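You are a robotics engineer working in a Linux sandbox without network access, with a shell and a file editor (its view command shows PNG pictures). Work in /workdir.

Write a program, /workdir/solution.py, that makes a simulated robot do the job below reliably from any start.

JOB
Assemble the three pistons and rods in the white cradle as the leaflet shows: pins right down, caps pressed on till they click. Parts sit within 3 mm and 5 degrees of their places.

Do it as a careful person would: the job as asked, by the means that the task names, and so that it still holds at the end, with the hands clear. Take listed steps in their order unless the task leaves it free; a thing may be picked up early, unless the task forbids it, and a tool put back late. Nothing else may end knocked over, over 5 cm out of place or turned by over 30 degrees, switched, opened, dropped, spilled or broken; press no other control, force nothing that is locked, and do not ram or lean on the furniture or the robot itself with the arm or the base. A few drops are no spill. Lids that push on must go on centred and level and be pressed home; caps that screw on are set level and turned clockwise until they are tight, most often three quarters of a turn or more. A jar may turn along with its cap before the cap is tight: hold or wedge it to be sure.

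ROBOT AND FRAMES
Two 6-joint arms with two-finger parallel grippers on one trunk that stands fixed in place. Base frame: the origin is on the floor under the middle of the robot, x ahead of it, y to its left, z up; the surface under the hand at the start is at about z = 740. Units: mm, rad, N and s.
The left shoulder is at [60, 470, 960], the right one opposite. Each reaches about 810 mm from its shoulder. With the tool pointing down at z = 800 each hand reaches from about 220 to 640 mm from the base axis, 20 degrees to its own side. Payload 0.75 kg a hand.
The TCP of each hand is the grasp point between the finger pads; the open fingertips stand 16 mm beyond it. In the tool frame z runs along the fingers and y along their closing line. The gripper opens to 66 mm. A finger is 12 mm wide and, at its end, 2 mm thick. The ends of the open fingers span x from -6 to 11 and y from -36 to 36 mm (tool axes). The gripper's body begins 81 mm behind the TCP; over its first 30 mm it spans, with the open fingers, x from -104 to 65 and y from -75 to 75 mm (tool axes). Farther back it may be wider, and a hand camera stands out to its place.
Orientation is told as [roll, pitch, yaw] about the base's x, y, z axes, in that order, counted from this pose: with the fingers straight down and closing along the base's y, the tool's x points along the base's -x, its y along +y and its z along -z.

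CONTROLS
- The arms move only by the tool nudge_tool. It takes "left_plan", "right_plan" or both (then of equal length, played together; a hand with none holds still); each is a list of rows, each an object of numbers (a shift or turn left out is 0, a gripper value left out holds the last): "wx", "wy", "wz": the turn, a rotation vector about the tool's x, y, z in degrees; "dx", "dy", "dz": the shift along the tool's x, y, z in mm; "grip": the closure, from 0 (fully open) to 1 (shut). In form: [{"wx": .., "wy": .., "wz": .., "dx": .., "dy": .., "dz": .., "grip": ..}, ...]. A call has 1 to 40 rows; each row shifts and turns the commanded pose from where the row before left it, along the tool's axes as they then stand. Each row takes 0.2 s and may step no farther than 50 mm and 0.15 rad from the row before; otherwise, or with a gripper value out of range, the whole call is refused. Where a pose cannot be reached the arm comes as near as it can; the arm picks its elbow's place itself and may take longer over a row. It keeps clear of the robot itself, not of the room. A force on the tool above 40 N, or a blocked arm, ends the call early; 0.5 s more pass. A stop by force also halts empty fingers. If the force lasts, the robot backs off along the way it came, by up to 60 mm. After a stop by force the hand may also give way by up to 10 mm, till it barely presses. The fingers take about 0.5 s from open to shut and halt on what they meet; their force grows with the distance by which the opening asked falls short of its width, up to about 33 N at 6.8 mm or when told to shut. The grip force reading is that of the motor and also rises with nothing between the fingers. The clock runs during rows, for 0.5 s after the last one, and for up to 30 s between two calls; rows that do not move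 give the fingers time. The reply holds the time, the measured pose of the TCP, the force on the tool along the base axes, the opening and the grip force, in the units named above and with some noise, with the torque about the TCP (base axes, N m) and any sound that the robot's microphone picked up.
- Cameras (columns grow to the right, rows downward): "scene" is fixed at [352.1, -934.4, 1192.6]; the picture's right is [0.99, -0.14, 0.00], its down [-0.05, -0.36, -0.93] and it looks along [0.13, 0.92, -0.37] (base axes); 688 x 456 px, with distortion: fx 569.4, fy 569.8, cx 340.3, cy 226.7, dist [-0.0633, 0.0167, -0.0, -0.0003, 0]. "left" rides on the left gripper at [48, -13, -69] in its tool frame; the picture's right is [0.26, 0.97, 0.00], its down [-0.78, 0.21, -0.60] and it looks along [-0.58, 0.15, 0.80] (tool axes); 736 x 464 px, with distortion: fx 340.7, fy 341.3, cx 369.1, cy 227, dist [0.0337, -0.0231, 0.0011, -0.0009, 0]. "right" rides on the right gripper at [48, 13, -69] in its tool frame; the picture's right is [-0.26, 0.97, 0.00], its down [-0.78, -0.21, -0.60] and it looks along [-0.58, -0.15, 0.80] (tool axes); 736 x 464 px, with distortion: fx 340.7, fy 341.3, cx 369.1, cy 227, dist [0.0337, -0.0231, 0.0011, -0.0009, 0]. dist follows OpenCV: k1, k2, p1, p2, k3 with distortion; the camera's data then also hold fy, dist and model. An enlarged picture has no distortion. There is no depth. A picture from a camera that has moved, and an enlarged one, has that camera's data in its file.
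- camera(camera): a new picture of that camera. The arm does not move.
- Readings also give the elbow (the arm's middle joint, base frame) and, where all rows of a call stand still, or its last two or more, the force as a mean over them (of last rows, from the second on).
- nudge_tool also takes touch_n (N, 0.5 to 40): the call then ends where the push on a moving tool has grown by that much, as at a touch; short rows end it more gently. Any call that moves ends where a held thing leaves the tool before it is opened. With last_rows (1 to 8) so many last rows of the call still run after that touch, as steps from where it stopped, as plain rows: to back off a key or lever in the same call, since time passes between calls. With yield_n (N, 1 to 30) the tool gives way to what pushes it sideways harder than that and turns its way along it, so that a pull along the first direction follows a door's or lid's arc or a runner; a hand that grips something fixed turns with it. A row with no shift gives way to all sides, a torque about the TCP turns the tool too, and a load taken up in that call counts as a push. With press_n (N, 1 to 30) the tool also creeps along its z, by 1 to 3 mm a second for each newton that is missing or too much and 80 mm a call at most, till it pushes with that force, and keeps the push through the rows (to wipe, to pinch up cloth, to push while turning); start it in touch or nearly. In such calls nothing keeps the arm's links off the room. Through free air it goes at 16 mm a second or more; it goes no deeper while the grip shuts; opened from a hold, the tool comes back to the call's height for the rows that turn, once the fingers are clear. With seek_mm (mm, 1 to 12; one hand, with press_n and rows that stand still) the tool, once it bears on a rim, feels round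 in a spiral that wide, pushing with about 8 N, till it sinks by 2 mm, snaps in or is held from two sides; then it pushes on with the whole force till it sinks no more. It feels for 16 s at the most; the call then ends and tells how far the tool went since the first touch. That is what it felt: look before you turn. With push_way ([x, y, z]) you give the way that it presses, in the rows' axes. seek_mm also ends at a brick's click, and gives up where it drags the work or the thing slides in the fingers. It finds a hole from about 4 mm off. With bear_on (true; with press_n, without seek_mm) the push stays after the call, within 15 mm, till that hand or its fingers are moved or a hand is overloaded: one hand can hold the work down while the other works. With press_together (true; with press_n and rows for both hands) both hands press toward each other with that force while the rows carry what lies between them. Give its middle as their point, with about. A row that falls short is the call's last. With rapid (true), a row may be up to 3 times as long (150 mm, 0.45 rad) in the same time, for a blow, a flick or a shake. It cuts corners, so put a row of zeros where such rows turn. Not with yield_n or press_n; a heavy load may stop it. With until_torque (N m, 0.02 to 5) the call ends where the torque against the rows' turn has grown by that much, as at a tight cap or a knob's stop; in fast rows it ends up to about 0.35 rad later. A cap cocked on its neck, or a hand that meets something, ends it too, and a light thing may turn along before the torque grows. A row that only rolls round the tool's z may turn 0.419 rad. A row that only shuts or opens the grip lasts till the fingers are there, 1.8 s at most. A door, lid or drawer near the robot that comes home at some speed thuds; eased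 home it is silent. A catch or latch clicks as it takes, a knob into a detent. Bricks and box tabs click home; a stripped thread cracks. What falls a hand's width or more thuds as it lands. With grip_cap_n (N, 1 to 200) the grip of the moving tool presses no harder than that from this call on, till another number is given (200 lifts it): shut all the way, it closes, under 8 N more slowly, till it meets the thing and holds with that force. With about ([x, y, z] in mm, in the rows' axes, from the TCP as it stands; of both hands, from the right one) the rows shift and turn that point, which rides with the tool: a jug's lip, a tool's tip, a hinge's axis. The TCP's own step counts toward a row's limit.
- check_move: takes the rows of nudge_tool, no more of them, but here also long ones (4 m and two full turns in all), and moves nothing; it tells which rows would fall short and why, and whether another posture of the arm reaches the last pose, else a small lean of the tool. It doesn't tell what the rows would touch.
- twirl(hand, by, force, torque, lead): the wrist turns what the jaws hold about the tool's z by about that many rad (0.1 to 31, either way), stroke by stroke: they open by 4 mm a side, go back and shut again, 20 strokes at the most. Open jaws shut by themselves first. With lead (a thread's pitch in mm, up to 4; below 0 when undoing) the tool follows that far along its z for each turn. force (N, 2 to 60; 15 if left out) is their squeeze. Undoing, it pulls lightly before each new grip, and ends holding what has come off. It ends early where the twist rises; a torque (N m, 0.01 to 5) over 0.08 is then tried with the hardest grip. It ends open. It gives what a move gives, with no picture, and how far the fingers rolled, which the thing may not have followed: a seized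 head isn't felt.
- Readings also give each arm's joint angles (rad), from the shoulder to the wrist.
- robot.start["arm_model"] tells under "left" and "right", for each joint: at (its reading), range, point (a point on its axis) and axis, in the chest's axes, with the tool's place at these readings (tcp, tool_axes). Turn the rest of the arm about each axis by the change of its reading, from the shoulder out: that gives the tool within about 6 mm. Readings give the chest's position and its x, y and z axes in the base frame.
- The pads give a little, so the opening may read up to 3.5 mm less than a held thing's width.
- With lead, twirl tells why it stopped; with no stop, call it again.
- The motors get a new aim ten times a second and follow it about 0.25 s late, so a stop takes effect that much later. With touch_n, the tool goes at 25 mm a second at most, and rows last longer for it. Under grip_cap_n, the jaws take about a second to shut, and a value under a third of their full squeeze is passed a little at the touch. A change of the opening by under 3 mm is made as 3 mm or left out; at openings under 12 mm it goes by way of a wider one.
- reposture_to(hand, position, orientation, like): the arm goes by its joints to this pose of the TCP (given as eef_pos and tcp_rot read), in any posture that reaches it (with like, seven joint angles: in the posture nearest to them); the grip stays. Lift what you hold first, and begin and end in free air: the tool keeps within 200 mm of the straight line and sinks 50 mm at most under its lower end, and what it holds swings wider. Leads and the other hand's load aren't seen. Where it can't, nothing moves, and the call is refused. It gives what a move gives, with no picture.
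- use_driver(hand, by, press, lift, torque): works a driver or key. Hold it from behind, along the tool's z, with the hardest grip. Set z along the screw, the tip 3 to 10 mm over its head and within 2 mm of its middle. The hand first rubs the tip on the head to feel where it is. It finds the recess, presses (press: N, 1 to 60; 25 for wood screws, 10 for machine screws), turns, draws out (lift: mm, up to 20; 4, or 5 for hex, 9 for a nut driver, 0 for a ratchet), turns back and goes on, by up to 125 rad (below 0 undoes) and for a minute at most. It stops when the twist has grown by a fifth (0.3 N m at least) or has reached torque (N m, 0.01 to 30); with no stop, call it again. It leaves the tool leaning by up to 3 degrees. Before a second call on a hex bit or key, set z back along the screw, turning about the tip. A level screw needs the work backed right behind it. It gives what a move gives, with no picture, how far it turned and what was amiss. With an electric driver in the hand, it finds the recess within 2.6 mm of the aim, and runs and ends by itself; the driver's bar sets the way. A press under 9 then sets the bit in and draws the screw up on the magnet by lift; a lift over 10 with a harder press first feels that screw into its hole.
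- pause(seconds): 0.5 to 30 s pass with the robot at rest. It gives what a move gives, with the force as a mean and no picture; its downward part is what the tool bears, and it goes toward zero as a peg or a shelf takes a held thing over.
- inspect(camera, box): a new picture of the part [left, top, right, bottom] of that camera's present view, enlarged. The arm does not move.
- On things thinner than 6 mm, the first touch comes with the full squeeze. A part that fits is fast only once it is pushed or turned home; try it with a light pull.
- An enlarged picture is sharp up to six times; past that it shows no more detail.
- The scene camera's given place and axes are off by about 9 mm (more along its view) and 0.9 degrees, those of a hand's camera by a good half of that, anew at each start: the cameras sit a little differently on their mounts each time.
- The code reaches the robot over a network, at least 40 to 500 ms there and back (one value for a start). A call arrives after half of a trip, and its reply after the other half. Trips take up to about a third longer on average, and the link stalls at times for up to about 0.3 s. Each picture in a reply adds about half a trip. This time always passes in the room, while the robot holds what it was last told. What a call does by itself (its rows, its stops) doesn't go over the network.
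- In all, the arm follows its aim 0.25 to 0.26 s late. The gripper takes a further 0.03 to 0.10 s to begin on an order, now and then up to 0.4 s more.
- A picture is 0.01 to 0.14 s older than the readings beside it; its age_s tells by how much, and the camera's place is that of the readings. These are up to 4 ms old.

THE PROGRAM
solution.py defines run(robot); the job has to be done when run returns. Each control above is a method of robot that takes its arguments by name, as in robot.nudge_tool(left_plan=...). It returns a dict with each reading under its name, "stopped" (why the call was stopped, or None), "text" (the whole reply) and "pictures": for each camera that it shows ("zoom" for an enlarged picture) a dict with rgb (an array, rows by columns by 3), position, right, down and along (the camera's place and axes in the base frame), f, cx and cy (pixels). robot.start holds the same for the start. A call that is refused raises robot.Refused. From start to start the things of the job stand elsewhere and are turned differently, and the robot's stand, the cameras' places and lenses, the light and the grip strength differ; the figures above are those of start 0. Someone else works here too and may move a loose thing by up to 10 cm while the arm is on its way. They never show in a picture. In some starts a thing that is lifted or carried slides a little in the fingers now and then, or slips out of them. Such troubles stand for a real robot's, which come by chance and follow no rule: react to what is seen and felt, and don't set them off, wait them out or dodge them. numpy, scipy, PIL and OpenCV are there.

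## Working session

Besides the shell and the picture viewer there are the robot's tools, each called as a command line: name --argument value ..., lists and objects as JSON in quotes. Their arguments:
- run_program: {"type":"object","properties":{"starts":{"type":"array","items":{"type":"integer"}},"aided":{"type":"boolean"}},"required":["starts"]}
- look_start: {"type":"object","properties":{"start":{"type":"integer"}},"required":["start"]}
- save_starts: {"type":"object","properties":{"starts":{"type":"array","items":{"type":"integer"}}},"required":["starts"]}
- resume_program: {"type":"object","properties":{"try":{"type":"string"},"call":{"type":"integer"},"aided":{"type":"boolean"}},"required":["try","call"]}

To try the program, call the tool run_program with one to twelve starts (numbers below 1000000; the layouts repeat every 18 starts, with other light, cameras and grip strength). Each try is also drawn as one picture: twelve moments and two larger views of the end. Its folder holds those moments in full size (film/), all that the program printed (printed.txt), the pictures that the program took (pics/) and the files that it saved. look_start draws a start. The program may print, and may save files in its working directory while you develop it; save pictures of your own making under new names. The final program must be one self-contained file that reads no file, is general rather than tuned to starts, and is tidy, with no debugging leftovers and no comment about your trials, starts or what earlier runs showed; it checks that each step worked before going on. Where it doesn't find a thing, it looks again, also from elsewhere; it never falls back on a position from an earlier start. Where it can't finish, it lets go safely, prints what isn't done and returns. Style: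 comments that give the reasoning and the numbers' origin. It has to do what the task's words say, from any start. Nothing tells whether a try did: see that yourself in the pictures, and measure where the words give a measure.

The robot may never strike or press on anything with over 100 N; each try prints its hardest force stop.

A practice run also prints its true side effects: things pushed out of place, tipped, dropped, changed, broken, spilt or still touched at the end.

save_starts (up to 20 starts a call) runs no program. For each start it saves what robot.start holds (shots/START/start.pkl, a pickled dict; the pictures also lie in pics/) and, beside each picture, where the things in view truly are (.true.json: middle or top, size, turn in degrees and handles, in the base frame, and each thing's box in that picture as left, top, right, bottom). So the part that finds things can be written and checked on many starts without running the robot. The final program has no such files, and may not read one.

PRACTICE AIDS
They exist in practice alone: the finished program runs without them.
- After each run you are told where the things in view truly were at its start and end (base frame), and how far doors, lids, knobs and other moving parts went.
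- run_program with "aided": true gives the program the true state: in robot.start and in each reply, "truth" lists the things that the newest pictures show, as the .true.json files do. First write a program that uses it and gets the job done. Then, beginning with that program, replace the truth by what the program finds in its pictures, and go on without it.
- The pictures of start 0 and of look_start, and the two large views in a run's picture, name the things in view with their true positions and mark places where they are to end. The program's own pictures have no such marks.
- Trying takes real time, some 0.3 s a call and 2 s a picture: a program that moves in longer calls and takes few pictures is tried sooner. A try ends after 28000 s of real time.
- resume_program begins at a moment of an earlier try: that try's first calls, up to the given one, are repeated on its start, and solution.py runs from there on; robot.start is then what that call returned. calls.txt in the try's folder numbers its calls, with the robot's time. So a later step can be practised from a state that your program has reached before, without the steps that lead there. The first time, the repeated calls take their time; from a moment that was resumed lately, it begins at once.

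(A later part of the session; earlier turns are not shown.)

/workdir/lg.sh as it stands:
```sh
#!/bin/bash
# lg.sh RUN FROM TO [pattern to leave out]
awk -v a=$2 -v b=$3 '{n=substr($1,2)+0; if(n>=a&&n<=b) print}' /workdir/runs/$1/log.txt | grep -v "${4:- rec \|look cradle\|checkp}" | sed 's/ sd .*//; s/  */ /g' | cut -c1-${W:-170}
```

```bash
cd /workdir && W=200 ./lg.sh 035_start35 115 175 "look cradle\|checkp\|creep" | head -90
```

```text
[116] look piston share 0.87 shown 2165 [607.8 -43.8 780.3] [ 0.4 0.5 -0. ] moved [0.03 0.82 0.3 0.34 0.54 0.28]
[116] sits piston 0 [0.03 0.82 0.3 0.34 0.54 0.28]
[116] sits piston 1 [-20.58 209.66 -0.34 -0.02 -0.18 0.19]
[116] plan piston 1 0.56 left x 15 z 3 lean 44 roll 0 spun [ 0.6 90. 41.7] [0. 0. 0.]
[121] look piston share 0.77 shown 978 [589. 255.1 780.4] [-0.3 -0.3 -0.3] moved [-0.29 0.5 1.78 -0.23 -0.22 0.03]
[126] at grasp [-0.41 0.06 -0.58] [ 0.77 0.07 -0.15 -0.04 -0.26 -0.15]
[127] shut 57.0 [ 1.68 0.62 0.37 -0.19 0.12 -0.28]
[128] TEXT ['stopped in row 8 (left hand): the held thing left the tool; the commanded pose is now the measured one']
[129] TROUBLE the left arm was stopped: stopped in row 8 (left hand): the held thing left the tool; the commanded pose is now the measured one
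[133] rec piston [649. 250. 755.] askew 0 share 0.22 shown 945 merit 0.18 [618. 242.8 778.6] [ 0. 0. 77.6]
[133] rec piston [649. 250. 755.] askew 1 share 0.35 shown 889 merit 0.23 [619.5 242.2 778.3] [ 6.7 1.5 80.4]
[133] rec piston [649. 250. 755.] askew 0 share 0.26 shown 927 merit 0.26 [640.3 273.5 778.7] [ 0. -0. -98.5]
[133] rec piston [649. 250. 755.] askew 1 share 0.33 shown 873 merit 0.25 [638.3 272.6 778.1] [ -4. -2.3 -99.6]
[133] rec piston [649. 250. 755.] askew 0 share 0.24 shown 934 merit 0.24 [636.7 275.2 778.6] [ -0.1 -0. -92.4]
[133] rec piston [649. 250. 755.] askew 1 share 0.31 shown 881 merit 0.23 [638.1 274.8 779.1] [ -4. 1.3 -97.8]
[133] rec piston [649. 250. 755.] askew 0 share 0.27 shown 988 merit 0.27 [617.7 250.1 759.4] [ 0. -14.8 -8.9]
[133] rec piston [649. 250. 755.] askew 1 share 0.26 shown 995 merit 0.18 [618.5 250.1 758.8] [ 0.7 -16.5 -8.5]
[133] rec piston [649. 250. 755.] askew 0 share 0.22 shown 1011 merit 0.22 [616. 246.6 759.3] [ -0. -14.7 0. ]
[133] rec piston [649. 250. 755.] askew 1 share 0.21 shown 998 merit 0.13 [616.1 246.9 758.9] [ 1.3 -14.7 -0.2]
[133] rec piston [649. 250. 755.] askew 0 share 0.28 shown 893 merit 0.22 [631.7 247. 759.3] [ -0. -14.7 88.1]
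[133] rec piston [649. 250. 755.] askew 1 share 0.25 shown 879 merit 0.13 [631.1 246.8 758.1] [ 2.1 -14.2 85.2]
[133] rec piston [649. 250. 755.] askew 0 share 0.26 shown 768 merit 0.23 [624.3 238.1 769.1] [90. -0. 78.9]
[133] rec piston [649. 250. 755.] askew 1 share 0.27 shown 764 merit 0.16 [623.5 237.9 768.6] [92. -0.7 79.6]
[133] rec piston [649. 250. 755.] askew 0 share 0.24 shown 757 merit 0.21 [625.9 237.4 769. ] [90. -0. 84.2]
[133] rec piston [649. 250. 755.] askew 1 share 0.26 shown 763 merit 0.16 [625.8 237.2 769.4] [89.9 0.4 84.2]
[133] rec piston [649. 250. 755.] askew 0 share 0.23 shown 724 merit 0.22 [631. 272.6 769. ] [ 90. -0. -101.]
[133] rec piston [649. 250. 755.] askew 1 share 0.29 shown 728 merit 0.19 [630.4 272.8 767.6] [ 87.9 0.4 -100.5]
[133] rec piston [649. 250. 755.] askew 0 share 0.24 shown 883 merit 0.24 [637.6 278.3 768.9] [ 63. -0. -85.7]
[133] rec piston [649. 250. 755.] askew 1 share 0.27 shown 864 merit 0.19 [637. 277.9 769.6] [ 59.6 -0.9 -87. ]
[133] rec piston [649. 250. 755.] askew 0 share 0.22 shown 873 merit 0.22 [642.1 274.2 768.9] [ 63. 0. -91.9]
[133] rec piston [649. 250. 755.] askew 1 share 0.32 shown 867 merit 0.24 [642.1 274.1 769.6] [ 56.6 2.8 -97.2]
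[133] rec piston [649. 250. 755.] askew 0 share 0.26 shown 886 merit 0.18 [667.2 270. 769. ] [ 63. -0. -99.1]
[133] rec piston [649. 250. 755.] askew 1 share 0.25 shown 843 merit 0.12 [667.2 269.6 768.5] [ 64.5 -0.9 -99.6]
[133] rec piston [649. 250. 755.] askew 0 share 0.19 shown 624 merit 0.19 [636. 278.3 768.9] [-63. 0. -89.1]
[133] rec piston [649. 250. 755.] askew 1 share 0.19 shown 622 merit 0.10 [636.1 278.4 768.7] [-63. 0.7 -88.8]
[133] rec piston [649. 250. 755.] askew 0 share 0.16 shown 612 merit 0.15 [637.2 272.5 768.9] [-63. 0. -94.1]
[133] rec piston [649. 250. 755.] askew 1 share 0.20 shown 619 merit 0.11 [638.1 273.1 769.2] [-64.2 3.5 -96.4]
[133] rec piston [649. 250. 755.] askew 0 share 0.22 shown 876 merit 0.18 [648.2 239.7 768.9] [-63. 0. 80.8]
[133] rec piston [649. 250. 755.] askew 1 share 0.21 shown 1007 merit 0.11 [648.2 239.4 769.2] [-63.4 2.2 79.5]
[133] rec piston [649. 250. 755.] askew 0 share 0.31 shown 582 merit 0.31 [628.4 256.5 791.7] [137.2 90. 123.5]
[133] rec piston [649. 250. 755.] askew 1 share 0.33 shown 596 merit 0.25 [628.5 256.6 791.7] [-101.7 87.6 -114.4]
[133] rec piston [649. 250. 755.] askew 0 share 0.32 shown 536 merit 0.32 [628.5 256.5 791.7] [-15.6 90. 155.8]
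[133] rec piston [649. 250. 755.] askew 1 share 0.47 shown 539 merit 0.38 [627.7 256.4 791.7] [-40.5 89.2 131.3]
[133] rec piston [649. 250. 755.] askew 0 share 0.32 shown 530 merit 0.32 [627.9 256.4 791.7] [-178.9 90. -12.6]
[133] rec piston [649. 250. 755.] askew 1 share 0.36 shown 534 merit 0.28 [628. 256.4 791.7] [ 89.1 87.9 -103.6]
[133] rec piston [649. 250. 755.] askew 0 share 0.22 shown 742 merit 0.22 [633.4 257.4 740. ] [-173.6 -90. -6.1]
[133] rec piston [649. 250. 755.] askew 1 share 0.25 shown 737 merit 0.17 [632.9 255.1 740.8] [ 68.1 -87.3 112. ]
[133] rec piston [649. 250. 755.] askew 0 share 0.23 shown 748 merit 0.23 [633.2 257.5 740. ] [-87.5 -90. 86.8]
[133] rec piston [649. 250. 755.] askew 1 share 0.23 shown 718 merit 0.15 [633. 256.3 741. ] [-142.1 -88.2 142.3]
[133] rec piston [649. 250. 755.] askew 0 share 0.20 shown 697 merit 0.20 [631.3 256.8 740.1] [ 66.9 -90. 159.9]
[133] rec piston [649. 250. 755.] askew 1 share 0.17 shown 693 merit 0.09 [630.5 255.7 741.2] [121.4 -88.7 105. ]
[134] rec piston [615. 255. 765.] askew 0 share 0.26 shown 1182 merit 0.26 [600.6 250.7 778.7] [-0. -0. -1.8]
[134] rec piston [615. 255. 765.] askew 1 share 0.29 shown 1171 merit 0.21 [600.8 250.2 778.1] [-1.4 1.7 -1.6]
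[134] rec piston [615. 255. 765.] askew 0 share 0.28 shown 1163 merit 0.28 [608.7 253. 778.5] [-0. 0. -8.6]
[134] rec piston [615. 255. 765.] askew 1 share 0.28 shown 1153 merit 0.20 [609.8 253.1 777.9] [ 1.6 -4.1 -7.9]
[134] rec piston [615. 255. 765.] askew 0 share 0.25 shown 1191 merit 0.25 [606.8 256.1 778.8] [ 0. -0. -15.3]
[134] rec piston [615. 255. 765.] askew 1 share 0.28 shown 1151 merit 0.20 [605.7 255.6 781.2] [ 0.3 -2.3 -12.8]
[134] rec piston [615. 255. 765.] askew 0 share 0.23 shown 1002 merit 0.23 [616. 248.4 759.2] [ 0. -14.7 -3.1]
[134] rec piston [615. 255. 765.] askew 1 share 0.25 shown 999 merit 0.17 [616.2 248.7 759.2] [ 2.8 -14.9 -2.8]
[134] rec piston [615. 255. 765.] askew 0 share 0.24 shown 1006 merit 0.24 [612.6 251.1 759.2] [ 0. -14.7 -9. ]
[134] rec piston [615. 255. 765.] askew 1 share 0.28 shown 1016 merit 0.20 [613.4 251.6 758.3] [ 1.5 -17.8 -9.6]
[134] rec piston [615. 255. 765.] askew 0 share 0.24 shown 907 merit 0.24 [687.3 246.4 759.3] [ -0. -14.7 -176.8]
[134] rec piston [615. 255. 765.] askew 1 share 0.22 shown 903 merit 0.14 [686.9 246.3 760. ] [ -0.9 -16.3 -177.8]
[134] rec piston [615. 255. 765.] askew 0 share 0.23 shown 729 merit 0.23 [628.9 274.4 769. ] [ 90. 0. -89.2]
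[134] rec piston [615. 255. 765.] askew 1 share 0.23 shown 866 merit 0.15 [629.9 274.6 768.5] [ 92.3 1.2 -88.1]
[134] rec piston [615. 255. 765.] askew 0 share 0.20 shown 678 merit 0.20 [644.1 258.4 769. ] [ 90. 0. 173.]
[134] rec piston [615. 255. 765.] askew 1 share 0.22 shown 669 merit 0.14 [645.5 258.6 768.9] [ 89.1 1.5 173.6]
[134] rec piston [615. 255. 765.] askew 0 share 0.18 shown 685 merit 0.18 [654.7 269.2 769. ] [ 90. -0. -172.1]
[134] rec piston [615. 255. 765.] askew 1 share 0.25 shown 805 merit 0.17 [654.3 269.1 769. ] [ 89.1 -0.9 -172.8]
[134] rec piston [615. 255. 765.] askew 0 share 0.17 shown 634 merit 0.17 [641.9 228. 768.9] [63. 0. 71.2]
[134] rec piston [615. 255. 765.] askew 1 share 0.20 shown 760 merit 0.12 [642.5 227.9 768.6] [62.5 1.4 71. ]
[134] rec piston [615. 255. 765.] askew 0 share 0.22 shown 603 merit 0.22 [635.6 238.1 768.9] [63. -0. 91.4]
[134] rec piston [615. 255. 765.] askew 1 share 0.23 shown 601 merit 0.15 [636.1 238.6 768.5] [61.6 -1.8 91.3]
[134] rec piston [615. 255. 765.] askew 0 share 0.27 shown 863 merit 0.27 [655.5 272.9 768.9] [ 63. 0. -98.5]
[134] rec piston [615. 255. 765.] askew 1 share 0.25 shown 869 merit 0.17 [655.8 273.2 768.1] [ 62.4 1.3 -97.8]
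[134] rec piston [615. 255. 765.] askew 0 share 0.16 shown 630 merit 0.16 [649.1 276.8 768.9] [-63. 0. -87.]
[134] rec piston [615. 255. 765.] askew 1 share 0.18 shown 760 merit 0.10 [649.5 276.9 768.5] [-63. 0.5 -87.1]
[134] rec piston [615. 255. 765.] askew 0 share 0.22 shown 619 merit 0.22 [641.4 274.3 768.9] [ -63. -0. -109.8]
[134] rec piston [615. 255. 765.] askew 1 share 0.21 shown 619 merit 0.13 [641.8 274.3 768.8] [ -62.3 0. -110.2]
[134] rec piston [615. 255. 765.] askew 0 share 0.24 shown 878 merit 0.24 [650.6 240.4 768.9] [-63. 0. 81.3]
[134] rec piston [615. 255. 765.] askew 1 share 0.25 shown 876 merit 0.17 [650.6 239.6 768.5] [-62.7 1.9 80.1]
[134] rec piston [615. 255. 765.] askew 0 share 0.38 shown 532 merit 0.38 [628.3 255.5 791.6] [-175.6 89.9 -4.4]
[134] rec piston [615. 255. 765.] askew 1 share 0.46 shown 601 merit 0.38 [627.1 255.4 793.2] [173.4 89. -15.1]
[134] rec piston [615. 255. 765.] askew 0 share 0.32 shown 584 merit 0.32 [628.4 255.3 791.7] [ -3.1 90. -18.1]
[134] rec piston [615. 255. 765.] askew 1 share 0.33 shown 656 merit 0.25 [627.8 255.5 792.7] [ -97.8 87.1 -110.1]
[134] rec piston [615. 255. 765.] askew 0 share 0.38 shown 536 merit 0.38 [626.9 253.9 791.7] [-129. 90. 49.6]
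[134] rec piston [615. 255. 765.] askew 1 share 0.39 shown 534 merit 0.31 [626.5 253.6 792.2] [-103.4 89. 75.7]
[134] rec piston [615. 255. 765.] askew 0 share 0.20 shown 655 merit 0.20 [634.4 257.1 740. ] [ 5.3 -90. 151.7]
[134] rec piston [615. 255. 765.] askew 1 share 0.24 shown 620 merit 0.16 [635.3 256.6 738.2] [ 3.5 -87.9 151.4]
[134] rec piston [615. 255. 765.] askew 0 share 0.20 shown 717 merit 0.20 [634.9 257.4 740. ] [-139.1 -90. 122.5]
```

```bash
cd /workdir && ls runs/035_start35 | head -30; ls runs/035_start35/pics | sed -n 1,200p | grep png | tr '\n' ' ' | cut -c1-2500; echo; ls runs/035_start35/film; cat runs/035_start35/printed.txt | tail -5 | cut -c1-400
```

```text
calls.txt
ck_0067_survey.pkl
ck_0116_piston0.pkl
ck_0240_piston1.pkl
film
film.png
log.txt
o0047_rec_cap_58_0.jpg
o0047_rec_cap_75_0.jpg
o0047_rec_cap_76_0.jpg
o0048_rec_cap_83_0.jpg
o0048_rec_cap_84_0.jpg
o0049_rec_cap_59_0.jpg
o0049_rec_cap_65_0.jpg
o0049_rec_cap_66_0.jpg
o0052_rec_rod_73_0.jpg
o0052_rec_rod_74_0.jpg
o0055_rec_rod_80_0.jpg
o0056_rec_rod_72_0.jpg
o0056_rec_rod_73_0.jpg
o0060_rec_pin_78_0.jpg
o0061_rec_pin_79_0.jpg
o0062_rec_pin_76_0.jpg
o0065_rec_piston_66_0.jpg
o0065_rec_piston_68_0.jpg
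o0065_rec_piston_69_0.jpg
o0066_rec_piston_65_0.jpg
o0066_rec_piston_67_0.jpg
o0066_rec_piston_75_0.jpg
o0067_rec_piston_63_0.jpg
000_left.png 000_right.png 000_scene.png 006_zoom.png 009_zoom.png 011_zoom.png 014_zoom.png 016_zoom.png 019_zoom.png 021_zoom.png 024_zoom.png 026_zoom.png 029_zoom.png 033_zoom.png 035_zoom.png 038_zoom.png 040_zoom.png 043_zoom.png 045_zoom.png 048_zoom.png 050_zoom.png 053_zoom.png 055_zoom.png 058_zoom.png 059_zoom.png 060_zoom.png 061_zoom.png 063_zoom.png 064_zoom.png 067_zoom.png 068_zoom.png 069_zoom.png 073_zoom.png 074_zoom.png 075_zoom.png 076_zoom.png 078_zoom.png 079_zoom.png 080_zoom.png 081_zoom.png 084_zoom.png 091_zoom.png 093_zoom.png 094_zoom.png 104_zoom.png 105_zoom.png 112_zoom.png 113_zoom.png 121_zoom.png 123_zoom.png 124_zoom.png 138_zoom.png 139_zoom.png 146_zoom.png 159_zoom.png 160_zoom.png 161_zoom.png 163_zoom.png 164_zoom.png 167_zoom.png 168_zoom.png 170_zoom.png 171_zoom.png 172_zoom.png 175_zoom.png 176_zoom.png 178_zoom.png 179_zoom.png 181_zoom.png 182_zoom.png 185_zoom.png 187_zoom.png 189_zoom.png 191_zoom.png 192_zoom.png 195_zoom.png 197_zoom.png 199_zoom.png 201_zoom.png 205_zoom.png 207_zoom.png 209_zoom.png 211_zoom.png 213_zoom.png 215_zoom.png 218_zoom.png 220_zoom.png 222_zoom.png 224_zoom.png 228_zoom.png 234_zoom.png 236_zoom.png 237_zoom.png 245_zoom.png 246_zoom.png 248_zoom.png 249_zoom.png 256_zoom.png 257_zoom.png 260_zoom.png 

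00_0s.png
01_23s.png
02_45s.png
03_68s.png
04_99s.png
05_119s.png
06_155s.png
07_183s.png
08_231s.png
09_292s.png
10_347s.png
11_421s.png
FAILED the piston for lane -1 could not be put in its place
[282] 557 43 ['129 the left arm was stopped: stopped in row 8 (left hand): the ']
```

```bash
cd /workdir && ls runs/035_start20 | grep "^o00[4-6]" | tr '\n' ' '; cat mont.py; cat lab2.py
```

```text
o0047_rec_cap_72_0.jpg o0047_rec_cap_73_0.jpg o0048_rec_rod_72_0.jpg o0048_rec_rod_73_0.jpg o0049_rec_cap_42_0.jpg o0049_rec_cap_46_0.jpg o0052_rec_cap_54_0.jpg o0052_rec_cap_58_0.jpg o0053_rec_cap_57_0.jpg o0053_rec_cap_58_0.jpg o0053_rec_cap_59_0.jpg o0056_rec_rod_65_0.jpg o0056_rec_rod_66_0.jpg o0065_rec_rod_49_0.jpg import sys,cv2,numpy as np
def mont(files,cols,scale,out,labels=None):
    ims=[]
    for i,f in enumerate(files):
        im=cv2.imread(f) if isinstance(f,str) else f
        im=cv2.resize(im,None,fx=scale,fy=scale,interpolation=cv2.INTER_AREA if scale<1 else cv2.INTER_CUBIC)
        if labels: cv2.putText(im,str(labels[i]),(4,16),0,0.5,(0,255,255),1)
        ims.append(im)
    h=max(i.shape[0] for i in ims);w=max(i.shape[1] for i in ims)
    rows=(len(ims)+cols-1)//cols
    M=np.zeros((rows*h,cols*w,3),np.uint8)
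    for i,im in enumerate(ims):
        M[i//cols*h:i//cols*h+im.shape[0],i%cols*w:i%cols*w+im.shape[1]]=im
    cv2.imwrite(out,M)
if __name__=='__main__':
    mont(sys.argv[4:],int(sys.argv[2]),float(sys.argv[3]),sys.argv[1],[f.split('/')[-1] for f in sys.argv[4:]])
import glob,json,os,pickle,sys,time
for f in sorted(glob.glob('/workdir/sol/[a-y]_*.py')): exec(compile(open(f).read(),f,'exec'))
from mont import mont
np.set_printoptions(precision=2,suppress=True,linewidth=170)
def loadpic(f):
    c=json.load(open(f.replace('.png','.json'))); c['rgb']=cv2.imread(f)[...,::-1]
    if 'dist' in c:
        K=np.array([[c['f'],0,c['cx']],[0,c['fy'],c['cy']],[0,0,1]]); K2=K.copy(); K2[1,1]=c['f']
        c['rgb']=cv2.undistort(np.ascontiguousarray(c['rgb']),K,np.array(c['dist']),None,K2)
    return c
def campose(c): return pose(Rotation.from_matrix(np.c_[c['right'],c['down'],c['along']]).as_matrix(),c['position'])
def overlay(fit,gamma=0.8):
    ims={}
    for (shot,view,body,o),(J,r,w) in zip(fit.outlines,fit.last):
        im=ims.setdefault(id(view),np.ascontiguousarray((255*np.clip(view.rgb/255,0,1)**gamma).astype(np.uint8)[...,::-1]))
        uv=view.project(apply(inv(shot.pose)@body.pose,o.points))
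        for u,ok in zip(uv,(w>0.15)&(np.abs(r)<1.5)): cv2.circle(im,tuple((u*16).astype(int)),16,(255,0,0) if ok else (0,0,255),-1,cv2.LINE_AA,4)
    return list(ims.values())
def unpack(d):
    return Shot(d['pose'].copy(),[View(v) for v in d['views']],(Model(finger_solids(d['opening'])),inv(d['mount'])))
DEG = spread(1, 180 / np.pi)
def NOTE(*a):
    if a[0] in os.environ.get("SHOW","").split(): print(*a)
```

```bash
cd /workdir && R=runs/035_start35/pics; python3 mont.py /tmp/m.png 3 0.62 $R/146_zoom.png $R/159_zoom.png $R/160_zoom.png $R/161_zoom.png $R/163_zoom.png $R/167_zoom.png $R/170_zoom.png $R/175_zoom.png $R/178_zoom.png; python3 mont.py /tmp/m2.png 2 0.8 runs/035_start20/o0052_rec_cap_58_0.jpg runs/035_start20/o0065_rec_rod_49_0.jpg runs/035_start20/o0049_rec_cap_46_0.jpg runs/035_start20/o0053_rec_cap_59_0.jpg
```

```text
(no output)
```

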